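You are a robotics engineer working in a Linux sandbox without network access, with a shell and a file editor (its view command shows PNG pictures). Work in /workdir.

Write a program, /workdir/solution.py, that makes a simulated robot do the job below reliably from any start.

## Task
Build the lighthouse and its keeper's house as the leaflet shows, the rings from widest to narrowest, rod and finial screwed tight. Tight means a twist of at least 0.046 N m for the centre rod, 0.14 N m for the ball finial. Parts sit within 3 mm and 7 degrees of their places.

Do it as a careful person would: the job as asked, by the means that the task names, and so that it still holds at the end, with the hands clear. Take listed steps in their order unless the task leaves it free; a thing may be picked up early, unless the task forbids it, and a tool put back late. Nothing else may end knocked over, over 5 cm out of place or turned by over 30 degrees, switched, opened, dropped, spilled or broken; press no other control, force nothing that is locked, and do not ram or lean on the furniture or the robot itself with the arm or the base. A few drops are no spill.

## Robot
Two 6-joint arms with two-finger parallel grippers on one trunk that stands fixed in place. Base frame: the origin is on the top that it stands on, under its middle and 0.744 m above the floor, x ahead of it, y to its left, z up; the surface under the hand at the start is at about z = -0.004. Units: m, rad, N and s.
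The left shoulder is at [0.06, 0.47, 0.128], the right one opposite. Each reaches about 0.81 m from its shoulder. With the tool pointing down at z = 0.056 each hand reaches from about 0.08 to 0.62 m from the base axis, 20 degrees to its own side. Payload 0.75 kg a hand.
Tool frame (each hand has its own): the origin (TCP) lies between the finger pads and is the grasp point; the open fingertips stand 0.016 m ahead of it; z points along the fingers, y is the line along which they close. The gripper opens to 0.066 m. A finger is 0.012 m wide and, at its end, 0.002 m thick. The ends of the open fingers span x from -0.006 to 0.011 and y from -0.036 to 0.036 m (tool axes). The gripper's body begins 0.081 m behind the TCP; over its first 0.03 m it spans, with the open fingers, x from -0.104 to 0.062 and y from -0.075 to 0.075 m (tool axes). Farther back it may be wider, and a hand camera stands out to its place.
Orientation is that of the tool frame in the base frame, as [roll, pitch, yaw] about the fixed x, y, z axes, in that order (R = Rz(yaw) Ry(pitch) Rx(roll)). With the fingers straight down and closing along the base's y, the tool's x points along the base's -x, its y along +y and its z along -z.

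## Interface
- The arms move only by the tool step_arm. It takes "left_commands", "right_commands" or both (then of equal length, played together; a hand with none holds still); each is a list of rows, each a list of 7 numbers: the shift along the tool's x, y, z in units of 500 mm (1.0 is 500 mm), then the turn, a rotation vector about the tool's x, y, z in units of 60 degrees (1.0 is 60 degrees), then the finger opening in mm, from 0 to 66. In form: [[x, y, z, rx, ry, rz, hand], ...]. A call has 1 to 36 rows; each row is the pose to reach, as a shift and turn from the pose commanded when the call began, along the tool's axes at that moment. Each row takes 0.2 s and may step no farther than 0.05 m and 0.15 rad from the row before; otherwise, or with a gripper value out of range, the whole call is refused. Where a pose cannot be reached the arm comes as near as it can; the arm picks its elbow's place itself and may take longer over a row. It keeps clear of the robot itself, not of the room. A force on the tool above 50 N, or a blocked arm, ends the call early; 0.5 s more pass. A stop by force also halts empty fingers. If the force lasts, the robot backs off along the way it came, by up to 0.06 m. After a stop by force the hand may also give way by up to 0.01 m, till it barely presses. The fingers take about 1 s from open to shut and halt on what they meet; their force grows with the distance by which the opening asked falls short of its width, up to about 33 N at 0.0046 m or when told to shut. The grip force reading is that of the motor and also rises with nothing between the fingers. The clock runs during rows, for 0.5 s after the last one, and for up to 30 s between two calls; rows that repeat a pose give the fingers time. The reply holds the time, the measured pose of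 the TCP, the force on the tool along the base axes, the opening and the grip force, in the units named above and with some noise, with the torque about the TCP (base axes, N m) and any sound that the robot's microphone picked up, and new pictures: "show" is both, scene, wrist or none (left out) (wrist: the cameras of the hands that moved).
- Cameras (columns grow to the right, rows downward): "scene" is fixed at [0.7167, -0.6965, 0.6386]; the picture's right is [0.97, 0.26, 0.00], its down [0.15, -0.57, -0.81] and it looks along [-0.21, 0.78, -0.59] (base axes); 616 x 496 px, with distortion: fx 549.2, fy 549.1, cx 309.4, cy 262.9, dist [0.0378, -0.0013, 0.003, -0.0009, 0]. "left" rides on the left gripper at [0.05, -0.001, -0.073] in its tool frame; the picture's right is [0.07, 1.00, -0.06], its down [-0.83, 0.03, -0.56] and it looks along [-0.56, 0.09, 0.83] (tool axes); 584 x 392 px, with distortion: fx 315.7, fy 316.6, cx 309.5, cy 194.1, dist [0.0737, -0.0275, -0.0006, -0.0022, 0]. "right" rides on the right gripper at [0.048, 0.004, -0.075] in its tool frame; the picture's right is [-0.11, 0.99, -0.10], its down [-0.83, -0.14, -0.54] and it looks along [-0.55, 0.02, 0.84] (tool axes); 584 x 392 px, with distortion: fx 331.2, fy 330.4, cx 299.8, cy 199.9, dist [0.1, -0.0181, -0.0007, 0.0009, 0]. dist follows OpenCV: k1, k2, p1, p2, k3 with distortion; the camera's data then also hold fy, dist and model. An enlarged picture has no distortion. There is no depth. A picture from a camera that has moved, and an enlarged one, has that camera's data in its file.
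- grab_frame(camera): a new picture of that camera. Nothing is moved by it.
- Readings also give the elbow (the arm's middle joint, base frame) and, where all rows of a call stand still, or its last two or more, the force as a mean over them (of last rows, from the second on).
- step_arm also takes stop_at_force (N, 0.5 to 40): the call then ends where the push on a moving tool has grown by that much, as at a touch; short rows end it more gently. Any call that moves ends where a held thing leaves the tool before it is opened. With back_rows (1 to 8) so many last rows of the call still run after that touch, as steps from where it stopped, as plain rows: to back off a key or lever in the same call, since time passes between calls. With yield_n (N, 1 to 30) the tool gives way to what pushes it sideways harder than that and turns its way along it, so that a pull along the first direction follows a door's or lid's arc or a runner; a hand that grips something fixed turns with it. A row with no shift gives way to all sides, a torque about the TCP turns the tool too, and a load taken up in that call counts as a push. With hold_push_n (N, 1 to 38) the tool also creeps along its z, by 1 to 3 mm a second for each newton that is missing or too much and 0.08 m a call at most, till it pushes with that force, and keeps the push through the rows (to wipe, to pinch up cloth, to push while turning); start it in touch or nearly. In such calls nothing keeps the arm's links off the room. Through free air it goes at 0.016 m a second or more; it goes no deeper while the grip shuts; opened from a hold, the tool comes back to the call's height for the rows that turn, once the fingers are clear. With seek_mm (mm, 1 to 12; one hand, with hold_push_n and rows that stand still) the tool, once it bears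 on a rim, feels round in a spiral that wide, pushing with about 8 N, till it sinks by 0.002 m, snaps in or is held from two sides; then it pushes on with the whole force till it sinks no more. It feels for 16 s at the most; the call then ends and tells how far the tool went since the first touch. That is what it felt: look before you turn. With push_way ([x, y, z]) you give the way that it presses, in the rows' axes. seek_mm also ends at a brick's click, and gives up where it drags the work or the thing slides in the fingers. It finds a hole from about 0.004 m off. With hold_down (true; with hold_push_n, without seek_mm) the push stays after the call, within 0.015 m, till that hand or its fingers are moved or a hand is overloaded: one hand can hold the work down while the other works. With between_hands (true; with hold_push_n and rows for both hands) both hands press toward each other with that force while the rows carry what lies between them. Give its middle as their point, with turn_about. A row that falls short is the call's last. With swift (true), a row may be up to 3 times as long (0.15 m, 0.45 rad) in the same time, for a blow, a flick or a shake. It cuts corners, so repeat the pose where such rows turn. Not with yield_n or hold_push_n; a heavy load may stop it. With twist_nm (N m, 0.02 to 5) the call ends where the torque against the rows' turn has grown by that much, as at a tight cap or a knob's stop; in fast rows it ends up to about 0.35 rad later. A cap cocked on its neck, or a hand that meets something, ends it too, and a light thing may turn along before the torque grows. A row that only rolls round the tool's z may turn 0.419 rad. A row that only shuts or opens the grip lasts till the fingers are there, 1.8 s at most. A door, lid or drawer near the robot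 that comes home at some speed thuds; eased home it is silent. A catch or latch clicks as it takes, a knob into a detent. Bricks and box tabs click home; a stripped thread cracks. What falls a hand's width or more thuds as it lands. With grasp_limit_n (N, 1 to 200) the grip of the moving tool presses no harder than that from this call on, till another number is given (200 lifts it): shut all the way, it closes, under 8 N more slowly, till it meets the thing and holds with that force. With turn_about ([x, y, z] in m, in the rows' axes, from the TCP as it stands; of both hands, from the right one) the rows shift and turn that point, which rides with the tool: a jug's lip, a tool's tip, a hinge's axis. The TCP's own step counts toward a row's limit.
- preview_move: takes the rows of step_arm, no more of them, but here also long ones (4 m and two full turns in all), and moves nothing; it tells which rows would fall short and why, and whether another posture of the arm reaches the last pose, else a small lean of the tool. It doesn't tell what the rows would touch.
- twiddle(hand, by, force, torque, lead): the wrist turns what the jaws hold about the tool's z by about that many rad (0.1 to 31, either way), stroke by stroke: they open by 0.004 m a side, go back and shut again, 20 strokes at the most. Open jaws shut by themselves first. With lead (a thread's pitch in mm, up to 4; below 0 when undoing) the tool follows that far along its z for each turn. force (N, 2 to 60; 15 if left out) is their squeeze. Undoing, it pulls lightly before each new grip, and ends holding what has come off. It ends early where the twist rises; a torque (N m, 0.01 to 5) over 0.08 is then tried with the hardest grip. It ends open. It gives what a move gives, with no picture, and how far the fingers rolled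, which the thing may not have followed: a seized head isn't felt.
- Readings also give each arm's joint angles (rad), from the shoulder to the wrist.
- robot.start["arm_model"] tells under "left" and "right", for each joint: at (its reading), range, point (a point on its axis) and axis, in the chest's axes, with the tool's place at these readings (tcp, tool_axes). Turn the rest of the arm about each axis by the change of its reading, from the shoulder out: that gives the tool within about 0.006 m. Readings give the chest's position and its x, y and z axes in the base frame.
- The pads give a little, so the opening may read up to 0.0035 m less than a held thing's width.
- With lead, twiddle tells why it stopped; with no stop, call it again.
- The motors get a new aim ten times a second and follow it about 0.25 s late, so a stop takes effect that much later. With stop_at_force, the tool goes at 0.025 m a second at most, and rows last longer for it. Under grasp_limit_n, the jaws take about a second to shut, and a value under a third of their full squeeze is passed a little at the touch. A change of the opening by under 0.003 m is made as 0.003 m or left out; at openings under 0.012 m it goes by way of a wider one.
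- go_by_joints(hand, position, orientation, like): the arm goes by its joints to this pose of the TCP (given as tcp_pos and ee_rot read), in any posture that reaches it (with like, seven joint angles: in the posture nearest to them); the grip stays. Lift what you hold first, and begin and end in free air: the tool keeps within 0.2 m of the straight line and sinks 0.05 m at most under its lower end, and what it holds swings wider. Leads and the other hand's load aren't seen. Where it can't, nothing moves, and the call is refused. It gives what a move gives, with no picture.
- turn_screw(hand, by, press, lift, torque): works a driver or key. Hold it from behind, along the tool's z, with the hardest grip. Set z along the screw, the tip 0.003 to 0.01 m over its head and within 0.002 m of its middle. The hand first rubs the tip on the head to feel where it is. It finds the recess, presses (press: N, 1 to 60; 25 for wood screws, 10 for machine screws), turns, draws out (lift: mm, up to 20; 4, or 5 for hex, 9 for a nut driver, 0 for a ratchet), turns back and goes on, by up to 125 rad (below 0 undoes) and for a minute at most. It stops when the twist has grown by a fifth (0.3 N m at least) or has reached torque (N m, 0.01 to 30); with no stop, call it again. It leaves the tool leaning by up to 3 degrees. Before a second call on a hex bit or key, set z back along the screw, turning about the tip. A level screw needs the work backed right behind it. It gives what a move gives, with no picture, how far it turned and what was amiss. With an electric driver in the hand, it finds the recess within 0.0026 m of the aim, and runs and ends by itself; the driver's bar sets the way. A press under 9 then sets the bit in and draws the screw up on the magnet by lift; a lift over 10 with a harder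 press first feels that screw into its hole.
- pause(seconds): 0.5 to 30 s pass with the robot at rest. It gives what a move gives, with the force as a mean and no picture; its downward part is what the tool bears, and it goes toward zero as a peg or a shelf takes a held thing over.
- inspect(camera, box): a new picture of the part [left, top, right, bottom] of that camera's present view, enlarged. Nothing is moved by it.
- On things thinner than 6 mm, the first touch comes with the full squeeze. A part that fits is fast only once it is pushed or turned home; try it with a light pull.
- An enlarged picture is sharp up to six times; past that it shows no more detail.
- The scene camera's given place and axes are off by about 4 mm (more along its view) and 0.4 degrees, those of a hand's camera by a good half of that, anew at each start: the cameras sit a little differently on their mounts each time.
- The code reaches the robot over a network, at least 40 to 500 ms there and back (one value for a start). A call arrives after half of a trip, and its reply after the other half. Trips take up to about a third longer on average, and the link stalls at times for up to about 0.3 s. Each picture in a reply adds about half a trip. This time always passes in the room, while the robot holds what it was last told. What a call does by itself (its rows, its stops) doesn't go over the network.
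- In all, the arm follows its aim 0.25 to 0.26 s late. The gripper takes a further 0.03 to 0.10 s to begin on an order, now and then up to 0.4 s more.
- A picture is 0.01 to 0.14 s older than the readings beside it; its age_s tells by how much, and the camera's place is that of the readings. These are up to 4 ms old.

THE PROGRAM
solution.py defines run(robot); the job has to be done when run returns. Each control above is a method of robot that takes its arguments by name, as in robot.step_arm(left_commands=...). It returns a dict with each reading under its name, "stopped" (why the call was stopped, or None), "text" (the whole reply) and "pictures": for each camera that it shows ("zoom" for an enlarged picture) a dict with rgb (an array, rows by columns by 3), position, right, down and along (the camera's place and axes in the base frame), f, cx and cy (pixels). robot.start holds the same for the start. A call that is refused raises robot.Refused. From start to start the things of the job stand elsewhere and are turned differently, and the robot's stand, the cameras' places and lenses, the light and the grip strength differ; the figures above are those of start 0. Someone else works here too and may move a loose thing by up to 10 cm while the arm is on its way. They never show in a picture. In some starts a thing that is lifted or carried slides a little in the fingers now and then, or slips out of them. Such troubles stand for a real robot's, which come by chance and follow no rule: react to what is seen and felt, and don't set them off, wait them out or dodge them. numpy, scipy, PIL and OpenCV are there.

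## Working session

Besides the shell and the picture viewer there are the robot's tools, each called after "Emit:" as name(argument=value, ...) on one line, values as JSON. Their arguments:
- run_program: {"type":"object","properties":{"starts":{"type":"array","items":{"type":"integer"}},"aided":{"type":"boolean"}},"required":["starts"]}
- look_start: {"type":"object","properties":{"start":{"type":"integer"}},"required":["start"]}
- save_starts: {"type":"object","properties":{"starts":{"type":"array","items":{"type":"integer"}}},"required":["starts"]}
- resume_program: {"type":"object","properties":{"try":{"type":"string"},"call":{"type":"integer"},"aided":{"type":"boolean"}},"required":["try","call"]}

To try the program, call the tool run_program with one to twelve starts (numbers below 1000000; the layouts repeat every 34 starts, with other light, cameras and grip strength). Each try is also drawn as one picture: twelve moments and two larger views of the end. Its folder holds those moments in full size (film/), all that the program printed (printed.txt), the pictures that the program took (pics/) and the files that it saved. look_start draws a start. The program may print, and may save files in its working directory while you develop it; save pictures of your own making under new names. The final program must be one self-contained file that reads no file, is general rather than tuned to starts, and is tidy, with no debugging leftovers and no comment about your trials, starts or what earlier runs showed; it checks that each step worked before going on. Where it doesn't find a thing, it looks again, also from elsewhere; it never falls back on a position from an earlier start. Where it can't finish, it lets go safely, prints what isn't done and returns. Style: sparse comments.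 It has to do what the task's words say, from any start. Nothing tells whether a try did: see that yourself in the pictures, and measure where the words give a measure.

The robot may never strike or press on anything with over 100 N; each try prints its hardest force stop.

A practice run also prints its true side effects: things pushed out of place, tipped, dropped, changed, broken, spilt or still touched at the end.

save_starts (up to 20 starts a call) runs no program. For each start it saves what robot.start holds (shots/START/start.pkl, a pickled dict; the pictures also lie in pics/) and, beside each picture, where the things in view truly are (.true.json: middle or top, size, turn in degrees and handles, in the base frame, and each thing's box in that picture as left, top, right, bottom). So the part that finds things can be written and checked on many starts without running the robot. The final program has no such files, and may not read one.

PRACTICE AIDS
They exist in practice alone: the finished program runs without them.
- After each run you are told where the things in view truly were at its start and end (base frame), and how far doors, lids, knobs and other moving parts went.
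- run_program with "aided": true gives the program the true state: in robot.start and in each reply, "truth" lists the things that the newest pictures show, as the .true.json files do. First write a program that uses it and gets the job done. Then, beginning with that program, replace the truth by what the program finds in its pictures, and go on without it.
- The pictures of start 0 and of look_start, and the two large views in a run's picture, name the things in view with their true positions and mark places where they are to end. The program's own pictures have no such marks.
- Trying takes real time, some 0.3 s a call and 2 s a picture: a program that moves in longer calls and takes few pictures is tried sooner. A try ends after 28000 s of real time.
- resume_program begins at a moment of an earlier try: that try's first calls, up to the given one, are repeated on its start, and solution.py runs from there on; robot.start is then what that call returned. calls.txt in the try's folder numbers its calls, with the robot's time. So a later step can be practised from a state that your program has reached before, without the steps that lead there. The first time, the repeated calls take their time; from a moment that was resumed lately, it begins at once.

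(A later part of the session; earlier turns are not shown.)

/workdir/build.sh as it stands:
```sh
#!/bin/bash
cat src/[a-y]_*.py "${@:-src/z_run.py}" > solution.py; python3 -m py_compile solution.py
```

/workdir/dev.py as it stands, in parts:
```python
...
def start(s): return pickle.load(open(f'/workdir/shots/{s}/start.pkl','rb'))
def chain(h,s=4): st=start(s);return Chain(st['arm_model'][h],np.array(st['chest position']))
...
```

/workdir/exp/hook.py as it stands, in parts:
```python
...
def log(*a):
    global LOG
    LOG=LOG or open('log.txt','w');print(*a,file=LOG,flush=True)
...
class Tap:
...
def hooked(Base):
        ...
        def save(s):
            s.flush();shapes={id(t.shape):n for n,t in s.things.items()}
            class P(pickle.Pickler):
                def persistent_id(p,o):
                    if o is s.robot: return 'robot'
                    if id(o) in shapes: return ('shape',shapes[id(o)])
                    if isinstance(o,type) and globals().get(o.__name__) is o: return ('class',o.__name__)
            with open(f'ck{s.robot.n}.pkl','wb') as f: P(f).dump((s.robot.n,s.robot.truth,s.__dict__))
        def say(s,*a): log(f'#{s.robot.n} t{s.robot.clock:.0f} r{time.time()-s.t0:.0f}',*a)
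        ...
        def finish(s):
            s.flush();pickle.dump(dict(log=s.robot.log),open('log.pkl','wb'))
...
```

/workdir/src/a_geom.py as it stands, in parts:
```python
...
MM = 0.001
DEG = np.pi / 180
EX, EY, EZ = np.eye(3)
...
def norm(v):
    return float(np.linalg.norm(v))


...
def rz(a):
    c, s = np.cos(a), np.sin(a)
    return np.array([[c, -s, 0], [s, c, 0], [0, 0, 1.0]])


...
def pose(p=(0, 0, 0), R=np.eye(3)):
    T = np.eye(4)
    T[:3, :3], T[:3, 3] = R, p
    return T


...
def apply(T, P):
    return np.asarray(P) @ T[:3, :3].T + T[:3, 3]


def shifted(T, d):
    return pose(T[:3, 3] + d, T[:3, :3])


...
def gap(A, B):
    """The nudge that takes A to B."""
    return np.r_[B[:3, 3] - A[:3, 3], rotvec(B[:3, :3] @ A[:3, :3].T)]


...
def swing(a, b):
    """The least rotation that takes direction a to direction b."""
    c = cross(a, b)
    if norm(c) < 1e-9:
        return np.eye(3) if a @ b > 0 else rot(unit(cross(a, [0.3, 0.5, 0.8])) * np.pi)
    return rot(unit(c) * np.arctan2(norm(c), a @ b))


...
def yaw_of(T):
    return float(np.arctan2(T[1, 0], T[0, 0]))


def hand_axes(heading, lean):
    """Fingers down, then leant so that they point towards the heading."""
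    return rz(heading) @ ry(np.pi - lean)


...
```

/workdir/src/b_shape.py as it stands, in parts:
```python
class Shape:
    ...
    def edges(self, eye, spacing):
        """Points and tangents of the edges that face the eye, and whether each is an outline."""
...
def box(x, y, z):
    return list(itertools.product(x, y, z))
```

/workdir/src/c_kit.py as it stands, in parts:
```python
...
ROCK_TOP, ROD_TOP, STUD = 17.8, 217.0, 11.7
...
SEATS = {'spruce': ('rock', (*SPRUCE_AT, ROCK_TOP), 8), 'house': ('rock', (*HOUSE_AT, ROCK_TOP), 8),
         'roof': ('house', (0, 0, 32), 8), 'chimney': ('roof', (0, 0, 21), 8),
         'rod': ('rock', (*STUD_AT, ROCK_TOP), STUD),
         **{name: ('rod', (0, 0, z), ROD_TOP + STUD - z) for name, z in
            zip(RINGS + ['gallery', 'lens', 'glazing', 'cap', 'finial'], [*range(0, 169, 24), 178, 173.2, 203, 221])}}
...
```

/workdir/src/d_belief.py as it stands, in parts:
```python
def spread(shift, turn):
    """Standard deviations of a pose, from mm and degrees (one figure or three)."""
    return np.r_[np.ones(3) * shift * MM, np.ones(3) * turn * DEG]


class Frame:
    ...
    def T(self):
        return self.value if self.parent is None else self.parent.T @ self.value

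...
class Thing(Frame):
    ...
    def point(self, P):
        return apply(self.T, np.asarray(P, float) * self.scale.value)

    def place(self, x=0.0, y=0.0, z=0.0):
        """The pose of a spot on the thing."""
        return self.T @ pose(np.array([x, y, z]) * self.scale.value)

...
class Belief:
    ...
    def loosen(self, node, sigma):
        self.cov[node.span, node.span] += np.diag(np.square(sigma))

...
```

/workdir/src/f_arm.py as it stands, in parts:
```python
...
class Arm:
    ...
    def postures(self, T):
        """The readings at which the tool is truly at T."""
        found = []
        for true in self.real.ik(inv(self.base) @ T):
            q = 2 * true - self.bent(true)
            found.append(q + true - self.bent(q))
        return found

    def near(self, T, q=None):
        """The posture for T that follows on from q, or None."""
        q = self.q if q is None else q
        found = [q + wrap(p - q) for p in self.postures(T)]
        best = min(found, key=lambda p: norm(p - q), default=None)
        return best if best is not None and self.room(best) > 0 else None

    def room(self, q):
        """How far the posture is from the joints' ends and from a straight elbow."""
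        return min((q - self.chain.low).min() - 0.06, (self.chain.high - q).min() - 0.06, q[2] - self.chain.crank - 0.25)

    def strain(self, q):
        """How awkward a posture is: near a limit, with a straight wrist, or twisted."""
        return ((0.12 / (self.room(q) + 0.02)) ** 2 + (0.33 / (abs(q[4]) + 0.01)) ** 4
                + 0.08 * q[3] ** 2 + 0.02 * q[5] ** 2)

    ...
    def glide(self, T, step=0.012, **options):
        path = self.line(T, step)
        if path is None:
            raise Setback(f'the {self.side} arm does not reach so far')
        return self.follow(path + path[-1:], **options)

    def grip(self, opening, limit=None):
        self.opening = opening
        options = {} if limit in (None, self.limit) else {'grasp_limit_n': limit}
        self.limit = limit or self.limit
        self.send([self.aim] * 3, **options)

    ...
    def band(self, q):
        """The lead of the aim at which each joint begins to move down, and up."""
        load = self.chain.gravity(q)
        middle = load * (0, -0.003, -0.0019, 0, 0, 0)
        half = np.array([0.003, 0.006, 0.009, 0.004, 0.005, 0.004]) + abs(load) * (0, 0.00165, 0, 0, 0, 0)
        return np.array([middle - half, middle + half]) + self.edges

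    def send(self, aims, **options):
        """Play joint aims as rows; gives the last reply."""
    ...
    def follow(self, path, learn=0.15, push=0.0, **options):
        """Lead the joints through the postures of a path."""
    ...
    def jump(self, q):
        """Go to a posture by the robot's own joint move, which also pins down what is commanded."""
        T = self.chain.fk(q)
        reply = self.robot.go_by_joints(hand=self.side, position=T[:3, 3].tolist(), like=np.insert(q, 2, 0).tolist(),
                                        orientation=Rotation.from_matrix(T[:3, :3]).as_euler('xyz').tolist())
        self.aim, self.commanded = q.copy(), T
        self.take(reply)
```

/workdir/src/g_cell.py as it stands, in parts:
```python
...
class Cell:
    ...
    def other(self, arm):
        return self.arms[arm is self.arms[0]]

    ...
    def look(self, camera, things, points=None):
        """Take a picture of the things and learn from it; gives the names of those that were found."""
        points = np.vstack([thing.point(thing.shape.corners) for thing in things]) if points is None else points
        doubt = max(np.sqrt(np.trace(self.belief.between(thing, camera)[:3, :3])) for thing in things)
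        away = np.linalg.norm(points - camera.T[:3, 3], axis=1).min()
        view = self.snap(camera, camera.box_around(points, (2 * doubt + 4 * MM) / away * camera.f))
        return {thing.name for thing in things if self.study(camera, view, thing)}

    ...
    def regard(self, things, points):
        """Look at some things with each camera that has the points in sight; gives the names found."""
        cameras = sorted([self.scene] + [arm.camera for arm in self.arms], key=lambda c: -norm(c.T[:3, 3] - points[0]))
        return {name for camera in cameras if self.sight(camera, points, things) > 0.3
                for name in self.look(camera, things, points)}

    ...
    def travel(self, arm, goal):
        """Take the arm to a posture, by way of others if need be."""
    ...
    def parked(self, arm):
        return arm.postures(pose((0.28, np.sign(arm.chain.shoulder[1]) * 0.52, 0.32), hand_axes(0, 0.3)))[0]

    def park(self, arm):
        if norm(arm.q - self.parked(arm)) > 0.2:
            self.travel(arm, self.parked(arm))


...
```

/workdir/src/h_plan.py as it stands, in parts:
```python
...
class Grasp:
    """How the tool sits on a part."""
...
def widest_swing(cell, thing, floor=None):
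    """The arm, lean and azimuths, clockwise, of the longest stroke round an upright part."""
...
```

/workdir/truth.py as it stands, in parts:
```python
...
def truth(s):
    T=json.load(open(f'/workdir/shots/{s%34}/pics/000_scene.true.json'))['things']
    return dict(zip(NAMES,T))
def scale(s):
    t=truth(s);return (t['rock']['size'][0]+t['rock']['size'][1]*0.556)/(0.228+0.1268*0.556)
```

Emit:
run_program(starts=[68,72,73], aided=true)

```text
start 68: the program ran to its end; ended at 106 s after 67 calls; force stops 0; side effects: none; picture: runs/017_start68/film.png
truly, at the start (base frame, m): rock base middle [0.398, 0.112, 0.016], turned 97.0 degrees; tower ring middle [0.375, -0.163, 0.013], turned -51.0 degrees; tower ring middle [0.573, -0.151, 0.013], turned -157.0 degrees; tower ring middle [0.382, 0.258, 0.013], turned 54.0 degrees; tower ring middle [0.573, 0.328, 0.013], turned -168.0 degrees; tower ring middle [0.419, -0.226, 0.013], turned -28.0 degrees; tower ring middle [0.578, 0.197, 0.013], turned 25.0 degrees; tower ring middle [0.542, 0.488, 0.013], turned -9.0 degrees; gallery middle [0.36, -0.249, 0.01], turned -119.0 degrees; beacon lens middle [0.572, 0.112, 0.011], turned 180.0 degrees; lamp glazing middle [0.301, 0.366, 0.016], turned -164.0 degrees; tower roof middle [0.491, -0.298, 0.004], turned -111.0 degrees; keeper house middle [0.304, 0.441, 0.02], turned 170.0 degrees; house roof middle [0.391, -0.08, 0.015], turned 161.0 degrees; chimney middle [0.433, 0.544, 0.006], turned 27.0 degrees; toy spruce middle [0.57, -0.004, 0.03], turned -85.0 degrees
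truly, at the end (base frame, m): rock base middle [0.399, 0.112, 0.016], turned 96.0 degrees; tower ring middle [0.375, -0.163, 0.013], turned -51.0 degrees; tower ring middle [0.573, -0.151, 0.013], turned -157.0 degrees; tower ring middle [0.382, 0.258, 0.013], turned 54.0 degrees; tower ring middle [0.573, 0.328, 0.013], turned -168.0 degrees; tower ring middle [0.419, -0.226, 0.013], turned -28.0 degrees; tower ring middle [0.578, 0.197, 0.013], turned 25.0 degrees; tower ring middle [0.542, 0.488, 0.013], turned -9.0 degrees; gallery middle [0.36, -0.249, 0.01], turned -119.0 degrees; beacon lens middle [0.572, 0.112, 0.011], turned 180.0 degrees; lamp glazing middle [0.301, 0.366, 0.016], turned -164.0 degrees; tower roof middle [0.491, -0.298, 0.004], turned -111.0 degrees; keeper house middle [0.304, 0.441, 0.02], turned 170.0 degrees; house roof middle [0.391, -0.08, 0.015], turned 161.0 degrees; chimney middle [0.433, 0.544, 0.006], turned 27.0 degrees; toy spruce middle [0.57, -0.004, 0.03], turned -85.0 degrees
True /workdir/runs/017_start68

start 72: the program ran to its end; ended at 118 s after 79 calls; force stops 0; side effects: none; picture: runs/017_start72/film.png
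truly, at the start (base frame, m): rock base middle [0.429, -0.05, 0.012], turned 79.0 degrees; tower ring middle [0.441, 0.122, 0.009], turned -100.0 degrees; tower ring middle [0.415, -0.379, 0.009], turned 153.0 degrees; tower ring middle [0.504, -0.23, 0.009], turned 99.0 degrees; tower ring middle [0.654, 0.013, 0.009], turned 109.0 degrees; tower ring middle [0.459, -0.426, 0.009], turned 139.0 degrees; tower ring middle [0.618, -0.263, 0.009], turned 94.0 degrees; tower ring middle [0.488, 0.239, 0.009], turned -19.0 degrees; gallery middle [0.407, -0.259, 0.006], turned 127.0 degrees; beacon lens middle [0.489, 0.168, 0.007], turned 145.0 degrees; lamp glazing middle [0.394, 0.19, 0.012], turned -23.0 degrees; tower roof middle [0.515, -0.309, 0.006], turned -86.0 degrees; keeper house middle [0.359, 0.255, 0.014], turned 5.0 degrees; house roof middle [0.312, -0.412, 0.009], turned -17.0 degrees; chimney middle [0.553, 0.003, 0.007], turned 172.0 degrees; toy spruce middle [0.629, -0.312, 0.027], turned -10.0 degrees
truly, at the end (base frame, m): rock base middle [0.429, -0.05, 0.012], turned 79.0 degrees; tower ring middle [0.441, 0.122, 0.009], turned -100.0 degrees; tower ring middle [0.415, -0.379, 0.009], turned 153.0 degrees; tower ring middle [0.504, -0.23, 0.009], turned 99.0 degrees; tower ring middle [0.654, 0.013, 0.009], turned 109.0 degrees; tower ring middle [0.459, -0.426, 0.009], turned 139.0 degrees; tower ring middle [0.618, -0.263, 0.009], turned 94.0 degrees; tower ring middle [0.488, 0.239, 0.009], turned -19.0 degrees; gallery middle [0.407, -0.259, 0.006], turned 127.0 degrees; beacon lens middle [0.489, 0.168, 0.007], turned 145.0 degrees; lamp glazing middle [0.394, 0.19, 0.012], turned -23.0 degrees; tower roof middle [0.515, -0.309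, 0.006], turned -86.0 degrees; keeper house middle [0.359, 0.255, 0.014], turned 5.0 degrees; house roof middle [0.312, -0.412, 0.009], turned -17.0 degrees; chimney middle [0.553, 0.003, 0.007], turned 172.0 degrees; toy spruce middle [0.629, -0.312, 0.027], turned -10.0 degrees
True /workdir/runs/017_start72

start 73: the program ran to its end; ended at 65 s after 25 calls; force stops 0; side effects: none; picture: runs/017_start73/film.png
truly, at the start (base frame, m): rock base middle [0.442, -0.03, 0.016], turned 101.0 degrees; tower ring middle [0.496, -0.185, 0.013], turned 137.0 degrees; tower ring middle [0.402, -0.212, 0.013], turned 123.0 degrees; tower ring middle [0.395, 0.17, 0.013], turned -147.0 degrees; tower ring middle [0.555, 0.236, 0.013], turned 124.0 degrees; tower ring middle [0.523, -0.242, 0.013], turned 76.0 degrees; tower ring middle [0.668, -0.249, 0.011], turned -170.0 degrees; tower ring middle [0.594, 0.352, 0.013], turned -178.0 degrees; gallery middle [0.4, -0.298, 0.01], turned -44.0 degrees; beacon lens middle [0.48, 0.353, 0.012], turned 152.0 degrees; lamp glazing middle [0.296, 0.315, 0.01], turned -146.0 degrees; tower roof middle [0.561, -0.392, 0.01], turned -150.0 degrees; keeper house middle [0.366, 0.237, 0.021], turned -94.0 degrees; house roof middle [0.336, -0.384, 0.01], turned -177.0 degrees; chimney middle [0.614, 0.041, 0.012], turned -20.0 degrees; toy spruce middle [0.631, -0.115, 0.031], turned -127.0 degrees
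truly, at the end (base frame, m): rock base middle [0.442, -0.03, 0.016], turned 101.0 degrees; tower ring middle [0.496, -0.185, 0.013], turned 137.0 degrees; tower ring middle [0.402, -0.212, 0.013], turned 123.0 degrees; tower ring middle [0.395, 0.17, 0.013], turned -147.0 degrees; tower ring middle [0.555, 0.236, 0.013], turned 124.0 degrees; tower ring middle [0.523, -0.242, 0.013], turned 76.0 degrees; tower ring middle [0.668, -0.249, 0.011], turned -170.0 degrees; tower ring middle [0.594, 0.352, 0.013], turned -178.0 degrees; gallery middle [0.4, -0.298, 0.01], turned -44.0 degrees; beacon lens middle [0.48, 0.353, 0.012], turned 152.0 degrees; lamp glazing middle [0.296, 0.315, 0.01], turned -146.0 degrees; tower roof middle [0.561, -0.392, 0.01], turned -150.0 degrees; keeper house middle [0.366, 0.237, 0.021], turned -94.0 degrees; house roof middle [0.336, -0.384, 0.01], turned -177.0 degrees; chimney middle [0.614, 0.041, 0.012], turned -20.0 degrees; toy spruce middle [0.631, -0.115, 0.031], turned -127.0 degrees
True /workdir/runs/017_start73
```

```bash
cd /workdir; for s in 68 72 73; do grep -v '^   [0-9]' runs/017_start$s/log.txt | tail -14; ls runs/017_start$s/ck*; done; R=runs/017_start72; ls $R/L*.jpg | tail -22 | xargs -n1 basename | tr '\n' ' '
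```

```text
#22 t47 r53 missing []
#22 t47 r55 rod left 94.0 3.3048065110677696
#33 t67 r74 picked width 9.9 11.432492593182427 33.5
#42 t86 r96  miss [-1.4  1.  15.8] tilt [ 0.3 -0.1] rock [394.7  97.7] 96.3 97.0 [ 0.4 -1.2  6.1] z 151.9
#45 t89 r99  miss [ 0.6 -0.6 14. ] tilt [0.  0.1] rock [394.7  97.8] 96.3 97.0 [-6.2  5.1  5.5] z 149.9
#48 t91 r103  miss [-1.3  1.5 11. ] tilt [ 0.5 -0.3] rock [394.6  97.8] 96.2 97.0 [ 7.5 -5.3 -8.1] z 146.9
#51 t93 r106  miss [ 0.6 -0.3 14.5] tilt [0. 0.] rock [394.6  97.8] 96.2 97.0 [-2.3 -0.9 -8.6] z 150.4
#54 t96 r110 down miss [0.3 0.4 4.7] tilt [-0.1  0.1] rock [394.7  97.8] 96.2 96.0 [ 0.2 -0.6  6.4] z 141.0
#57 t99 r114 press miss [0.2 0.4 4.6] tilt [-0.1  0.2] rock [394.7  97.8] 96.2 96.0 [1.2 0.  0.4] z 140.8
#60 t102 r118 press miss [0.2 0.4 4.6] tilt [-0.   0.3] rock [394.7  97.8] 96.2 96.0 [0.1 0.2 1.2] z 140.8
#63 t104 r121 open miss [0.2 0.5 4.5] tilt [-0.1  0.3] rock [394.7  97.8] 96.2 96.0 [ 1.4 -0.2  4.5] z 140.8
#67 t104 r124  miss [0.2 0.4 4.7] tilt [-0.2  0.2] rock [394.8  97.9] 96.2 96.0 [ 1.4 -0.2  4.5] z 140.8
runs/017_start68/ck22.pkl
runs/017_start68/ck60.pkl
runs/017_start68/ck67.pkl
#27 t62 r58 missing []
#27 t62 r60 rod right -42.0 2.6741457563214226
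#36 t78 r74 picked width 10.1 11.826726035091227 33.2
#46 t98 r97  miss [-0.8 -0.6 16.9] tilt [ 0.4 -0.1] rock [432.2 -57.5] 79.3 79.0 [0.5 2.6 5.6] z 169.8
#50 t100 r100  miss [-1.1 -1.5 14.4] tilt [0.2 0.2] rock [432.3 -57.6] 79.3 79.0 [11.3 19.8  1.7] z 167.2
#54 t102 r104  miss [-0.4  1.2 14.8] tilt [ 0.1 -0. ] rock [432.3 -57.7] 79.3 79.0 [-10.  -17.5  -3.2] z 167.7
#58 t104 r108  miss [-0.3  1.3 15. ] tilt [ 0.1 -0.1] rock [432.3 -57.7] 79.3 79.0 [10.7 17.4  2. ] z 167.8
#62 t107 r112 down miss [-0.5  0.4  5.5] tilt [-0.1  0.2] rock [432.3 -57.8] 79.3 79.0 [0.2 3.6 6.2] z 158.1
#66 t110 r117 press miss [-0.5  0.5  5.6] tilt [-0.1  0.2] rock [432.3 -57.9] 79.3 79.0 [3.  6.  7.3] z 158.1
#70 t114 r122 press miss [-0.5  0.5  5.5] tilt [-0.1  0.2] rock [432.3 -57.9] 79.3 79.0 [-4.8 -7.5  2.7] z 158.0
#74 t116 r126 open miss [-0.4  0.5  5.6] tilt [-0.1  0.1] rock [432.3 -58. ] 79.3 79.0 [-2.3 -4.4 -1.4] z 157.9
#79 t116 r129  miss [-0.4  0.5  5.6] tilt [-0.2  0.1] rock [432.3 -58. ] 79.3 79.0 [-2.3 -4.4 -1.4] z 157.9
runs/017_start72/ck27.pkl
runs/017_start72/ck70.pkl
runs/017_start72/ck79.pkl
#25 t65 r59 missing []
Traceback (most recent call last):
  File "solution.py", line 1653, in run
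    c.say('missing',c.wake());c.save();rod(c)
                                       ~~~^^^
  File "solution.py", line 1631, in rod
    arm=pick.arm;c.say(n,arm.side,pick.grasp.lean/DEG,cost)
        ^^^^^^^^
AttributeError: 'NoneType' object has no attribute 'arm'

runs/017_start73/ck25.pkl
L0053l.jpg L0054r.jpg L0056s.jpg L0057l.jpg L0058r.jpg L0060s.jpg L0061l.jpg L0062r.jpg L0064s.jpg L0065l.jpg L0066r.jpg L0068s.jpg L0069l.jpg L0070r.jpg L0072s.jpg L0073l.jpg L0074r.jpg L0075s.jpg L0076r.jpg L0077s.jpg L0078l.jpg L0079r.jpg 
```

```bash
cd /workdir && cat >> exp/hook.py <<'E'
def resumed(robot,Base):
    import glob
    want=[l.split() for l in open('/workdir/resume.txt') if l.strip()]
    me=os.getcwd().split('start')[-1].split('_')[0]
    ck=[w[0] for w in want if w[0].split('start')[-1].split('/')[0].split('_')[0]==me] if robot.start['clock']>0 else []
    return hooked(Base)(robot,'/workdir/runs/'+ck[-1] if ck else None)
E
echo -e "017_start68/ck67.pkl\n017_start72/ck79.pkl" > resume.txt
cat > exp/e12.py <<'E'
def rod(c):
    n='rod';on,at,run=SEATS[n];t=c.things[n];base=c.things[on]
    arm=min(c.arms,key=lambda a:a.width)
    P=apply(base.place(*at),np.array(box((-30,0,30),(-30,0,30),(5,20,40)))*MM)
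    def foot(w=''): 
        c.regard([base,t],P)
        c.say(w,'miss',(t.T-base.place(*at))[:3,3]/MM,'tilt',t.T[:2,2]/DEG,'rock',base.T[:2,3]/MM,'%.1f'%(yaw_of(base.T)/DEG),c.robot.truth['rock']['yaw'],c.robot.truth['rock'].get('tilt'),arm.force,'w %.1f'%arm.width)
    arm.opening=30;arm.glide(shifted(arm.T,-0.04*arm.T[:3,2]));c.park(c.other(arm))
    floor=ROD_TOP*c.scale.value/MM-22
    a2,lean,az=widest_swing(c,t,floor);c.say(a2.side,lean/DEG,len(az)*6)
    if a2 is not arm: c.park(arm)
    arm=a2;G=lambda a:pose(t.T[:3,3],swing(EZ,t.T[:3,2]))@Grasp(t,a+yaw0,lean,floor).T;yaw0=yaw_of(t.T)
    mid=az[len(az)//2]
    arm.opening=26;c.travel(arm,min((q for q in arm.postures(shifted(G(mid),-0.04*G(mid)[:3,2])) if arm.room(q)>0),key=arm.strain))
    top=t.point(box((-10,10),(-10,10),(190,230)))
    c.look(arm.camera,[t],top);arm.glide(G(mid),0.006)
    def arc(az,dz=0):
        q=arm.q;P=[]
        for k,a in enumerate(az):
            q2=arm.near(shifted(G(a),dz*k/len(az)*EZ),q)
            if q2 is not None: q=q2;P.append(q)
        arm.follow(P+P[-1:])
    c.look(arm.camera,[t],top);arc(az[len(az)//2:]);c.look(arm.camera,[t],top);arc(az[::-1])
    for k in range(int(4.2*60/len(az))+1):
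        c.look(arm.camera,[t],top)
        arm.grip(0,8);arc(az,-0.001);c.belief.loosen(t,spread((.2,.2,1),.2));c.belief.loosen(base,spread((1,1,0),(0,0,1)))
        c.say(c.robot.last[arm.side+'_ft_torque'],arm.squeeze)
        arm.grip(26);arc(az[::-1]);foot(k)
        if k%3==2: c.save()
    c.save()
def run(robot):
    c=resumed(robot,Handler)
    try: rod(c)
    except Exception: log(traceback.format_exc())
    c.finish()
E
./build.sh exp/hook.py exp/e12.py
```

```text
(no output)
```

Emit:
resume_program(try="017_start68", call=67, aided=true)

```text
start 68: the program ran to its end; ended at 315 s after 56 calls; force stops 0; side effects: none; picture: runs/018_start68/film.png
truly, at the start (base frame, m): rock base middle [0.398, 0.112, 0.016], turned 97.0 degrees; tower ring middle [0.375, -0.163, 0.013], turned -51.0 degrees; tower ring middle [0.573, -0.151, 0.013], turned -157.0 degrees; tower ring middle [0.382, 0.258, 0.013], turned 54.0 degrees; tower ring middle [0.573, 0.328, 0.013], turned -168.0 degrees; tower ring middle [0.419, -0.226, 0.013], turned -28.0 degrees; tower ring middle [0.578, 0.197, 0.013], turned 25.0 degrees; tower ring middle [0.542, 0.488, 0.013], turned -9.0 degrees; gallery middle [0.36, -0.249, 0.01], turned -119.0 degrees; beacon lens middle [0.572, 0.112, 0.011], turned 180.0 degrees; lamp glazing middle [0.301, 0.366, 0.016], turned -164.0 degrees; tower roof middle [0.491, -0.298, 0.004], turned -111.0 degrees; keeper house middle [0.304, 0.441, 0.02], turned 170.0 degrees; house roof middle [0.391, -0.08, 0.015], turned 161.0 degrees; chimney middle [0.433, 0.544, 0.006], turned 27.0 degrees; toy spruce middle [0.57, -0.004, 0.03], turned -85.0 degrees
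truly, at the end (base frame, m): rock base middle [0.393, 0.125, 0.016], turned 99.0 degrees; tower ring middle [0.375, -0.163, 0.013], turned -51.0 degrees; tower ring middle [0.573, -0.151, 0.013], turned -157.0 degrees; tower ring middle [0.381, 0.26, 0.013], turned 56.0 degrees; tower ring middle [0.573, 0.328, 0.013], turned -168.0 degrees; tower ring middle [0.419, -0.226, 0.013], turned -28.0 degrees; tower ring middle [0.578, 0.197, 0.013], turned 25.0 degrees; tower ring middle [0.542, 0.488, 0.013], turned -9.0 degrees; gallery middle [0.36, -0.249, 0.01], turned -119.0 degrees; beacon lens middle [0.572, 0.112, 0.011], turned 180.0 degrees; lamp glazing middle [0.301, 0.366, 0.016], turned -164.0 degrees; tower roof middle [0.491, -0.298, 0.004], turned -111.0 degrees; keeper house middle [0.304, 0.441, 0.02], turned 170.0 degrees; house roof middle [0.391, -0.08, 0.015], turned 161.0 degrees; chimney middle [0.433, 0.544, 0.006], turned 27.0 degrees; toy spruce middle [0.57, -0.004, 0.03], turned -85.0 degrees
```

```bash
cd /workdir; ls -d runs/018*; grep -v '^   [0-9]' runs/018*/log.txt | tail -44
```

```text
runs/018_start68
#69 t115 r7 left 0.0 336
#82 t171 r48 [0.16, 0.32, 0.04] 12.5
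#87 t186 r59 0 miss [-0.1  0.5  4.2] tilt [-0.3  0.1] rock [394.9 100. ] 95.8 96.0 0 [ 13.8 -11.4   5.5] w 26.5
#91 t203 r78 [0.31, 0.07, 0.08] 10.0
#96 t218 r90 1 miss [-0.2  0.5  3.4] tilt [-0.3  0.1] rock [393.8 102.5] 96.4 97.0 0 [ 14.7 -12.2   4.7] w 25.5
#100 t235 r108 [-0.14, -0.39, 0.03] 8.0
#105 t250 r118 2 miss [-0.3  0.5  2.4] tilt [-0.3  0.1] rock [391.7 106.2] 97.6 98.0 0 [10.6 -8.5  1.3] w 25.5
#109 t267 r140 [0.22, 0.11, 0.09] 8.8
#114 t282 r150 3 miss [-0.3  0.5  1.5] tilt [-0.3  0.1] rock [390.2 109.1] 98.6 99.0 0 [ 14.4 -11.8   6.6] w 25.5
#118 t299 r172 [0.17, 0.06, 0.07] 13.7
#123 t314 r183 4 miss [-0.3  0.5  0.6] tilt [-0.3  0.1] rock [389.7 111.5] 98.9 99.0 0 [ 14.5 -12.1   4.9] w 26.2
```

```bash
cd /workdir && echo "018_start68/ck123.pkl" >> resume.txt
cat > exp/e13.py <<'E'
def rod(c):
    n='rod';on,at,run=SEATS[n];t=c.things[n];base=c.things[on]
    arm=min(c.arms,key=lambda a:a.width)
    P=apply(base.place(*at),np.array(box((-30,0,30),(-30,0,30),(5,20,40)))*MM)
    def foot(w=''): 
        tq=np.array([c.robot.pause(seconds=0.5)[arm.side+'_ft_torque'] for _ in range(6)])
        c.belief.loosen(t,spread((.2,.2,.5),.2));c.belief.loosen(base,spread((3,3,0),(0,0,5)));c.look(c.scene,[base,t],P)
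        c.say(w,'miss',(t.T-base.place(*at))[:3,3]/MM,'rock',base.T[:2,3]/MM,'%.1f'%(yaw_of(base.T)/DEG),c.robot.truth['rock']['yaw'],'tz %.3f +- %.3f'%(tq[:,2].mean(),tq[:,2].std()),'lead5 %.1f'%((arm.aim-arm.q)[5]*1000),'w %.1f sq %.1f'%(arm.width,arm.squeeze))
    def turn(a):
        T0=arm.T;p=t.point((0,0,200));q=arm.q;P=[]
        for b in np.linspace(0,a,int(abs(a)/6)+2)[1:]:
            q=arm.near(pose(p,rz(-b*DEG))@pose(-p)@T0,q);P.append(q)
        arm.follow(P+P[-1:])
    arm.grip(0,8)
    for k in range(6): turn(50);foot('8N')
    arm.grip(26);turn(-280)
    for F in (8,12,16,22,30,200):
        arm.grip(0,F);turn(15);foot(F);turn(10);foot(F)
        if abs(c.robot.truth['rock']['yaw']-99)>12: break
    c.save()
def run(robot):
    c=resumed(robot,Handler)
    try: rod(c)
    except Exception: log(traceback.format_exc())
    c.finish()
E
./build.sh exp/hook.py exp/e13.py
```

```text
(no output)
```

Emit:
resume_program(try="018_start68", call=123, aided=true)

```text
start 68: the program ran to its end; ended at 506 s after 154 calls; force stops 0; side effects: lh rod is still touched; picture: runs/019_start68/film.png
truly, at the start (base frame, m): rock base middle [0.398, 0.112, 0.016], turned 97.0 degrees; tower ring middle [0.375, -0.163, 0.013], turned -51.0 degrees; tower ring middle [0.573, -0.151, 0.013], turned -157.0 degrees; tower ring middle [0.382, 0.258, 0.013], turned 54.0 degrees; tower ring middle [0.573, 0.328, 0.013], turned -168.0 degrees; tower ring middle [0.419, -0.226, 0.013], turned -28.0 degrees; tower ring middle [0.578, 0.197, 0.013], turned 25.0 degrees; tower ring middle [0.542, 0.488, 0.013], turned -9.0 degrees; gallery middle [0.36, -0.249, 0.01], turned -119.0 degrees; beacon lens middle [0.572, 0.112, 0.011], turned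 180.0 degrees; lamp glazing middle [0.301, 0.366, 0.016], turned -164.0 degrees; tower roof middle [0.491, -0.298, 0.004], turned -111.0 degrees; keeper house middle [0.304, 0.441, 0.02], turned 170.0 degrees; house roof middle [0.391, -0.08, 0.015], turned 161.0 degrees; chimney middle [0.433, 0.544, 0.006], turned 27.0 degrees; toy spruce middle [0.57, -0.004, 0.03], turned -85.0 degrees
truly, at the end (base frame, m): rock base middle [0.388, 0.129, 0.016], turned 100.0 degrees; tower ring middle [0.375, -0.163, 0.013], turned -51.0 degrees; tower ring middle [0.573, -0.15, 0.013], turned -157.0 degrees; tower ring middle [0.38, 0.264, 0.013], turned 54.0 degrees; tower ring middle [0.573, 0.328, 0.013], turned -168.0 degrees; tower ring middle [0.418, -0.226, 0.013], turned -28.0 degrees; tower ring middle [0.578, 0.197, 0.013], turned 25.0 degrees; tower ring middle [0.542, 0.489, 0.013], turned -9.0 degrees; gallery middle [0.359, -0.249, 0.01], turned -119.0 degrees; beacon lens middle [0.572, 0.113, 0.011], turned 180.0 degrees; lamp glazing middle [0.3, 0.366, 0.016], turned -164.0 degrees; tower roof middle [0.491, -0.298, 0.004], turned -111.0 degrees; keeper house middle [0.303, 0.441, 0.02], turned 170.0 degrees; house roof middle [0.391, -0.08, 0.015], turned 161.0 degrees; chimney middle [0.433, 0.544, 0.006], turned 27.0 degrees; toy spruce middle [0.57, -0.003, 0.03], turned -85.0 degrees
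```

```bash
cd /workdir; tail -2 runs/018*/calls.txt; grep -v '^   [0-9]' runs/019*/log.txt | tail -44
```

```text
122 314.4 s inspect
123 314.8 s inspect
#132 t327 r17 8N miss [-0.2  0.4  0.5] rock [388.4 112.7] 99.4 100.0 tz 0.053 +- 0.015 lead5 -9.0 w 10.3 sq 11.0
#140 t337 r36 8N miss [-0.2  0.4  0.4] rock [388.3 112.8] 99.5 100.0 tz 0.057 +- 0.021 lead5 -6.6 w 10.3 sq 11.1
#148 t348 r67 8N miss [-0.2  0.4  0.3] rock [388.2 112.9] 99.5 100.0 tz 0.030 +- 0.015 lead5 -5.2 w 10.3 sq 10.9
#156 t358 r98 8N miss [-0.1  0.3  0.1] rock [388.1 112.9] 99.6 100.0 tz 0.008 +- 0.020 lead5 -4.9 w 10.3 sq 10.7
#164 t368 r127 8N miss [-0.1  0.4  0. ] rock [388.  113.1] 99.6 100.0 tz 0.050 +- 0.019 lead5 -11.1 w 10.3 sq 10.9
#172 t378 r157 8N miss [-0.1  0.4  0. ] rock [386.7 113.9] 99.7 100.0 tz 0.082 +- 0.029 lead5 -12.2 w 10.3 sq 10.9
#184 t402 r181 8 miss [-0.2  0.3  0. ] rock [386.1 114.1] 100.0 100.0 tz 0.135 +- 0.030 lead5 -10.8 w 10.6 sq 14.8
#192 t411 r192 8 miss [-0.2  0.3  0. ] rock [386.  114.1] 100.0 100.0 tz 0.115 +- 0.043 lead5 -17.8 w 10.3 sq 14.4
#201 t421 r204 12 miss [-0.2  0.3  0. ] rock [385.9 114.1] 99.9 100.0 tz 0.128 +- 0.020 lead5 -16.9 w 10.3 sq 14.7
#209 t430 r215 12 miss [-0.2  0.3  0. ] rock [385.7 114.1] 99.9 100.0 tz 0.112 +- 0.032 lead5 -15.7 w 10.3 sq 14.3
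#218 t440 r245 16 miss [-0.2  0.3 -0. ] rock [385.3 114.3] 100.0 100.0 tz 0.135 +- 0.026 lead5 -17.9 w 10.3 sq 15.1
#226 t449 r273 16 miss [-0.2  0.3 -0. ] rock [385.  114.4] 99.9 100.0 tz 0.115 +- 0.033 lead5 -11.3 w 10.3 sq 14.4
#235 t459 r307 22 miss [-0.3  0.3 -0.1] rock [384.6 114.6] 99.8 100.0 tz 0.165 +- 0.038 lead5 -14.9 w 10.3 sq 19.2
#243 t468 r335 22 miss [-0.3  0.3 -0.1] rock [384.3 114.7] 99.6 100.0 tz 0.090 +- 0.042 lead5 -15.0 w 10.1 sq 18.8
#252 t478 r371 30 miss [-0.3  0.3 -0.1] rock [384.2 114.8] 99.5 100.0 tz 0.253 +- 0.038 lead5 -23.3 w 9.9 sq 31.5
#260 t487 r397 30 miss [-0.3  0.2 -0.2] rock [384.2 114.8] 99.5 100.0 tz 0.153 +- 0.023 lead5 -18.1 w 9.9 sq 31.3
#269 t497 r431 200 miss [-0.4  0.2 -0.2] rock [384.2 114.8] 99.4 100.0 tz 0.210 +- 0.032 lead5 -20.5 w 9.9 sq 31.5
#277 t506 r456 200 miss [-0.4  0.2 -0.2] rock [384.2 114.8] 99.4 100.0 tz 0.158 +- 0.020 lead5 -17.8 w 10.1 sq 31.5
```

```bash
cd /workdir
cat > exp/e14.py <<'E'
def run(robot):
    c=hooked(Handler)(robot);out=[]
    for arm in c.arms: arm.jump(arm.q-[0,.35,0,0,0,0])
    for arm in c.arms: arm.jump(c.parked(arm))
    for arm in c.arms:
        for z,ln,hd in((.16,30,0),(.27,42,15),(.17,58,-10),(.2,82,10)):
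            p=np.array([.46,0.02*np.sign(arm.chain.shoulder[1]),z]);d=p-arm.chain.shoulder
            T=pose(p,hand_axes(np.arctan2(d[1],d[0])+hd*DEG*-np.sign(arm.chain.shoulder[1]),ln*DEG))
            qs=[q for q in arm.postures(T) if arm.room(q)>0]
            if not qs: continue
            q=min(qs,key=arm.strain)
            if arm.strain(q)>5: continue
            for v in 'ABC':
                c.travel(arm,arm.near(shifted(T,(0.01,0.01,0.04)),q));r=[];e0=arm.edges.copy()
                back=arm.near(shifted(T,0.006*EZ),q)-q;back=np.where(back<0,-1,1)*np.maximum(abs(back),[.006,.006,.006,.015,.015,.015]);bias=np.zeros(6);db=np.zeros(3)
                for k in range(4):
                    if v=='A': arm.glide(T,0.005)
                    else:
                        if k and v=='B': bias+=(q-arm.q)*(1 if k==1 else .7)
                        if k and v=='C': db+=gap(arm.T,T)[:3]*(1 if k==1 else .7);bias=arm.near(shifted(T,db),q)-q
                        arm.follow([q+bias+back*s for s in(1,1,.6,.3,.1,0,0)],learn=0)
                    r.append(gap(T,arm.T)[:3]/MM)
                T2=shifted(T,-0.005*EZ)
                if v=='A': arm.glide(T2,0.003)
                else:
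                    dq=arm.near(T2,q)-q;arm.send([arm.aim+dq*s for s in(.4,.7,.9,1,1)])
                r.append(gap(T2,arm.T)[:3]/MM);r=np.array(r);arm.edges=e0
                out.append((v,r));log(arm.side,ln,v,np.linalg.norm(r[:,:2],axis=1),r[:,2],'q4 %.2f'%q[4])
        c.park(arm)
    for v in 'ABC': log(v,np.sqrt(np.mean([(r[:,:2]**2).sum(1) for w,r in out if w==v],0))*10,np.sqrt(np.mean([r[:,2]**2 for w,r in out if w==v],0))*10)
    c.finish()
E
./build.sh exp/hook.py exp/e14.py; grep -n 'rod' runs/017_start68/log.txt | sed -n 1,14p | cut -c1-120
```

```text
5:   15l rod      sh0.62 n45 su7 d[-0.2 -1.4 -2.2  0.3  0.3 -0.7] 
15:   17l rod      sh0.80 n44 su1 d[ 0.  -0.2  0.2 -0.  -0.  -0.1] 
29:#22 t47 r55 rod left 94.0 3.3048065110677696
30:   24l rod      sh0.97 n105 su2 d[ 0.5 -4.8  1.7 -0.6 -0.4 -0.2] 
31:   26l rod      sh0.97 n111 su3 d[ 1.2  0.1 -0.1 -0.   0.1 -0. ] 
32:   28l rod      sh0.96 n105 su1 d[ 0.2 -0.8 -1.5 -0.1  0.   0. ] 
33:   30l rod      sh0.96 n109 su1 d[ 0.4 -0.4 -0.7 -0.1  0.  -0. ] 
34:   33l rod      sh0.98 n103 su0 d[-0.   0.1 -0.7 -0.3 -0.   0.1] 
36:   36l rod      sh0.95 n101 su6 d[-1.8  1.   1.7  0.5  0.8  0.1] 
38:   37s rod      sh0.95 n135 su4 d[ 7.2 -0.6  3.9 -0.  -1.2  0.7] 
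40:   39r rod      sh0.96 n70 su7 d[-2.9 -3.3 -5.2  0.2  0.7 -0.9] 
42:   41s rod      sh1.00 n96 su1 d[ 0.1  0.2 -0.2 -0.1 -0.1  0.1] 
44:   42r rod      sh1.00 n54 su3 d[-0.3 -0.4 -0.9 -0.  -0.1 -0.1] 
47:   44s rod      sh0.99 n96 su1 d[-0.2  0.  -0.1 -0.  -0.   0. ] 
```

Emit:
run_program(starts=[68,73], aided=true)

```text
start 68: the program ran to its end; ended at 357 s after 150 calls; force stops 0; side effects: none; picture: runs/020_start68/film.png
truly, at the start (base frame, m): rock base middle [0.398, 0.112, 0.016], turned 97.0 degrees; tower ring middle [0.375, -0.163, 0.013], turned -51.0 degrees; tower ring middle [0.573, -0.151, 0.013], turned -157.0 degrees; tower ring middle [0.382, 0.258, 0.013], turned 54.0 degrees; tower ring middle [0.573, 0.328, 0.013], turned -168.0 degrees; tower ring middle [0.419, -0.226, 0.013], turned -28.0 degrees; tower ring middle [0.578, 0.197, 0.013], turned 25.0 degrees; tower ring middle [0.542, 0.488, 0.013], turned -9.0 degrees; gallery middle [0.36, -0.249, 0.01], turned -119.0 degrees; beacon lens middle [0.572, 0.112, 0.011], turned 180.0 degrees; lamp glazing middle [0.301, 0.366, 0.016], turned -164.0 degrees; tower roof middle [0.491, -0.298, 0.004], turned -111.0 degrees; keeper house middle [0.304, 0.441, 0.02], turned 170.0 degrees; house roof middle [0.391, -0.08, 0.015], turned 161.0 degrees; chimney middle [0.433, 0.544, 0.006], turned 27.0 degrees; toy spruce middle [0.57, -0.004, 0.03], turned -85.0 degrees
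truly, at the end (base frame, m): rock base middle [0.398, 0.112, 0.016], turned 97.0 degrees; tower ring middle [0.375, -0.163, 0.013], turned -51.0 degrees; tower ring middle [0.573, -0.151, 0.013], turned -157.0 degrees; tower ring middle [0.382, 0.258, 0.013], turned 54.0 degrees; tower ring middle [0.573, 0.328, 0.013], turned -168.0 degrees; tower ring middle [0.419, -0.226, 0.013], turned -28.0 degrees; tower ring middle [0.578, 0.197, 0.013], turned 25.0 degrees; tower ring middle [0.542, 0.488, 0.013], turned -9.0 degrees; gallery middle [0.36, -0.249, 0.01], turned -119.0 degrees; beacon lens middle [0.572, 0.112, 0.011], turned 180.0 degrees; lamp glazing middle [0.301, 0.366, 0.016], turned -164.0 degrees; tower roof middle [0.491, -0.298, 0.004], turned -111.0 degrees; keeper house middle [0.304, 0.441, 0.02], turned 170.0 degrees; house roof middle [0.391, -0.08, 0.015], turned 161.0 degrees; chimney middle [0.433, 0.544, 0.006], turned 27.0 degrees; toy spruce middle [0.57, -0.004, 0.03], turned -85.0 degrees

start 73: the program ran to its end; ended at 379 s after 150 calls; force stops 0; side effects: none; picture: runs/020_start73/film.png
truly, at the start (base frame, m): rock base middle [0.442, -0.03, 0.016], turned 101.0 degrees; tower ring middle [0.496, -0.185, 0.013], turned 137.0 degrees; tower ring middle [0.402, -0.212, 0.013], turned 123.0 degrees; tower ring middle [0.395, 0.17, 0.013], turned -147.0 degrees; tower ring middle [0.555, 0.236, 0.013], turned 124.0 degrees; tower ring middle [0.523, -0.242, 0.013], turned 76.0 degrees; tower ring middle [0.668, -0.249, 0.011], turned -170.0 degrees; tower ring middle [0.594, 0.352, 0.013], turned -178.0 degrees; gallery middle [0.4, -0.298, 0.01], turned -44.0 degrees; beacon lens middle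 [0.48, 0.353, 0.012], turned 152.0 degrees; lamp glazing middle [0.296, 0.315, 0.01], turned -146.0 degrees; tower roof middle [0.561, -0.392, 0.01], turned -150.0 degrees; keeper house middle [0.366, 0.237, 0.021], turned -94.0 degrees; house roof middle [0.336, -0.384, 0.01], turned -177.0 degrees; chimney middle [0.614, 0.041, 0.012], turned -20.0 degrees; toy spruce middle [0.631, -0.115, 0.031], turned -127.0 degrees
truly, at the end (base frame, m): rock base middle [0.442, -0.03, 0.016], turned 101.0 degrees; tower ring middle [0.496, -0.185, 0.013], turned 137.0 degrees; tower ring middle [0.402, -0.212, 0.013], turned 123.0 degrees; tower ring middle [0.395, 0.17, 0.013], turned -147.0 degrees; tower ring middle [0.555, 0.236, 0.013], turned 124.0 degrees; tower ring middle [0.523, -0.242, 0.013], turned 76.0 degrees; tower ring middle [0.668, -0.249, 0.011], turned -170.0 degrees; tower ring middle [0.594, 0.352, 0.013], turned -178.0 degrees; gallery middle [0.4, -0.298, 0.01], turned -44.0 degrees; beacon lens middle [0.48, 0.353, 0.012], turned 152.0 degrees; lamp glazing middle [0.296, 0.315, 0.01], turned -146.0 degrees; tower roof middle [0.561, -0.392, 0.01], turned -150.0 degrees; keeper house middle [0.366, 0.237, 0.021], turned -94.0 degrees; house roof middle [0.336, -0.384, 0.01], turned -177.0 degrees; chimney middle [0.614, 0.041, 0.012], turned -20.0 degrees; toy spruce middle [0.631, -0.115, 0.031], turned -127.0 degrees
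```

```bash
cd /workdir; cat runs/020_start68/log.txt; tail -3 runs/020_start73/log.txt
```

```text
left 30 A [0.9 0.2 0.7 1.1 0.8] [-2.7  1.4  1.4  1.9 -0.6] q4 0.97
left 30 B [0.5 0.7 0.6 1.6 0.8] [-3.2  2.7  0.4  0.5  0.6] q4 0.97
left 30 C [0.4 1.  0.9 0.4 0.4] [-1.2  0.9  0.2 -2.6 -0.7] q4 0.97
left 42 A [0.6 1.5 1.4 0.4 0.5] [-0.7  5.8 -3.3 -0.8 -0.1] q4 1.02
left 42 B [0.7 0.1 0.4 0.4 0.6] [-0.2 -0.2  0.5 -0.  -0.6] q4 1.02
left 42 C [0.7 0.5 0.4 0.8 0.2] [ 0.1 -0.  -0.3  1.  -0.5] q4 1.02
left 58 A [0.2 0.8 0.7 0.3 0.4] [-0.5 -1.9  0.4 -0.8 -1.1] q4 0.27
left 58 B [0.8 0.7 0.5 0.2 0.6] [-1.3  0.3 -0.6  0.5  0.3] q4 0.27
left 58 C [0.4 0.6 0.6 0.  0.5] [-1.3  0.3 -0.5 -0.1 -0.3] q4 0.27
left 82 A [0.8 0.7 1.  1.1 1.1] [-1.6 -0.3 -0.1 -1.2 -1. ] q4 -0.50
left 82 B [0.6 1.6 0.5 0.7 0.7] [-1.5  0.4  0.5 -0.4 -0.7] q4 -0.50
left 82 C [0.8 0.9 0.3 0.2 0.7] [-1.4  0.5 -0.2 -0.1 -0.4] q4 -0.50
right 30 A [0.8 0.6 0.3 0.5 0.6] [ 1.1  0.6 -2.2 -1.5  2.9] q4 0.97
right 30 B [0.6 0.8 0.9 0.6 0.9] [ 0.5 -2.1  1.   0.   1.4] q4 0.97
right 30 C [0.7 0.5 0.8 0.6 0.3] [-0.7  1.2  0.3 -0.2 -1.1] q4 0.97
right 42 A [0.3 0.4 0.8 0.4 0.4] [1.3 0.2 0.6 0.4 1.6] q4 1.02
right 42 B [0.4 0.3 0.8 0.4 0.4] [ 1.7 -0.8  0.1  0.8  0.4] q4 1.02
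right 42 C [0.2 0.4 0.4 0.1 0.3] [ 1.5 -1.3  0.7  0.   0.4] q4 1.02
right 58 A [0.4 1.  0.4 0.9 0.8] [-0.3 -1.2 -0.4  1.7  0. ] q4 0.27
right 58 B [0.9 0.4 0.3 0.4 0.2] [-1.1  0.5  0.   1.4 -0. ] q4 0.27
right 58 C [1.5 0.4 0.4 0.4 0.3] [ 0.4  0.  -0.   0.   0.3] q4 0.27
right 82 A [0.4 1.8 1.1 1.2 1.2] [ 0.3  0.   0.5  0.3 -0.2] q4 -0.50
right 82 B [1.  1.4 0.1 0.7 0.5] [-0.1  0.4  0.3 -0.3 -0.4] q4 -0.50
right 82 C [0.4 0.6 0.5 0.9 1.2] [-0.1 -0.   0.1 -0.3  0.3] q4 -0.50
A [6.  9.9 8.8 8.2 7.7] [13.1 22.7 15.3 12.1 13. ]
B [7.2 9.  5.8 7.6 6.4] [15.2 12.8  5.1  6.5  6.7]
C [7.4 6.6 5.8 5.4 5.9] [10.   7.3  3.6  9.9  5.6]
A [ 8.9  8.3  6.1 10.5  9.2] [ 7.6 10.9 16.  11.7 10. ]
B [8.1 6.5 7.8 5.4 5.6] [15.6  7.5  6.7  9.1 11.1]
C [10.2  7.7  9.2  9.5 11.4] [18.6 17.3  7.   9.   9.4]
```

```bash
cd /workdir && cat > exp/e14.py <<'E'
def run(robot):
    c=hooked(Handler)(robot);out=[]
    for arm in c.arms: arm.jump(arm.q-[0,.35,0,0,0,0])
    for arm in c.arms: arm.jump(c.parked(arm))
    def lead(arm,q,way):
        b=arm.band(q);return np.where(way>0,b[1],np.where(way<0,b[0],b.mean(0)))
    for arm in c.arms:
        for z,ln,hd in((.16,30,0),(.27,42,15),(.17,58,-10),(.2,82,10)):
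            p=np.array([.46,0.02*np.sign(arm.chain.shoulder[1]),z]);d=p-arm.chain.shoulder
            T=pose(p,hand_axes(np.arctan2(d[1],d[0])+hd*DEG*-np.sign(arm.chain.shoulder[1]),ln*DEG))
            qs=[q for q in arm.postures(T) if arm.room(q)>0]
            if not qs: continue
            q=min(qs,key=arm.strain)
            if arm.strain(q)>5: continue
            for v in 'DE':
                c.travel(arm,arm.near(shifted(T,(0.01,0.01,0.04)),q));r=[];e0=arm.edges.copy();jm=[]
                back=arm.near(shifted(T,0.006*EZ),q)-q;back=np.where(back<0,-1,1)*np.maximum(abs(back),[.006,.006,.006,.015,.015,.015]);bias=np.zeros(6);db=np.zeros(3)
                for k in range(4):
                    t0=c.robot.clock
                    if v=='D':
                        way=np.sign(q-arm.q)*(abs(q-arm.q)>0.0005);arm.jump(q+lead(arm,q,way))
                        arm.edges+=(q-arm.q)*np.array([way<0,way>0])*0.8
                    else:
                        if k: bias+=(q-arm.q)*(1 if k==1 else .7)
                        arm.jump(q+bias+back+lead(arm,q,back));arm.jump(q+bias+lead(arm,q,-back))
                    r.append(gap(T,arm.T)[:3]/MM);jm.append((arm.q-q)*1000)
                T2=shifted(T,-0.005*EZ);dt=c.robot.clock-t0
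                dq=arm.near(T2,q)-q
                if v=='D': arm.jump(q+dq+lead(arm,q,np.sign(dq)*(abs(dq)>0.0005)))
                else: arm.jump(arm.aim+dq)
                r.append(gap(T2,arm.T)[:3]/MM);r=np.array(r);arm.edges=e0
                out.append((v,r));log(arm.side,ln,v,np.linalg.norm(r[:,:2],axis=1),r[:,2],'dt %.1f'%dt,jm[-1])
        c.park(arm)
    for v in 'DE': log(v,np.sqrt(np.mean([(r[:,:2]**2).sum(1) for w,r in out if w==v],0))*10,np.sqrt(np.mean([r[:,2]**2 for w,r in out if w==v],0))*10)
    c.finish()
E
./build.sh exp/hook.py exp/e14.py
```

```text
(no output)
```

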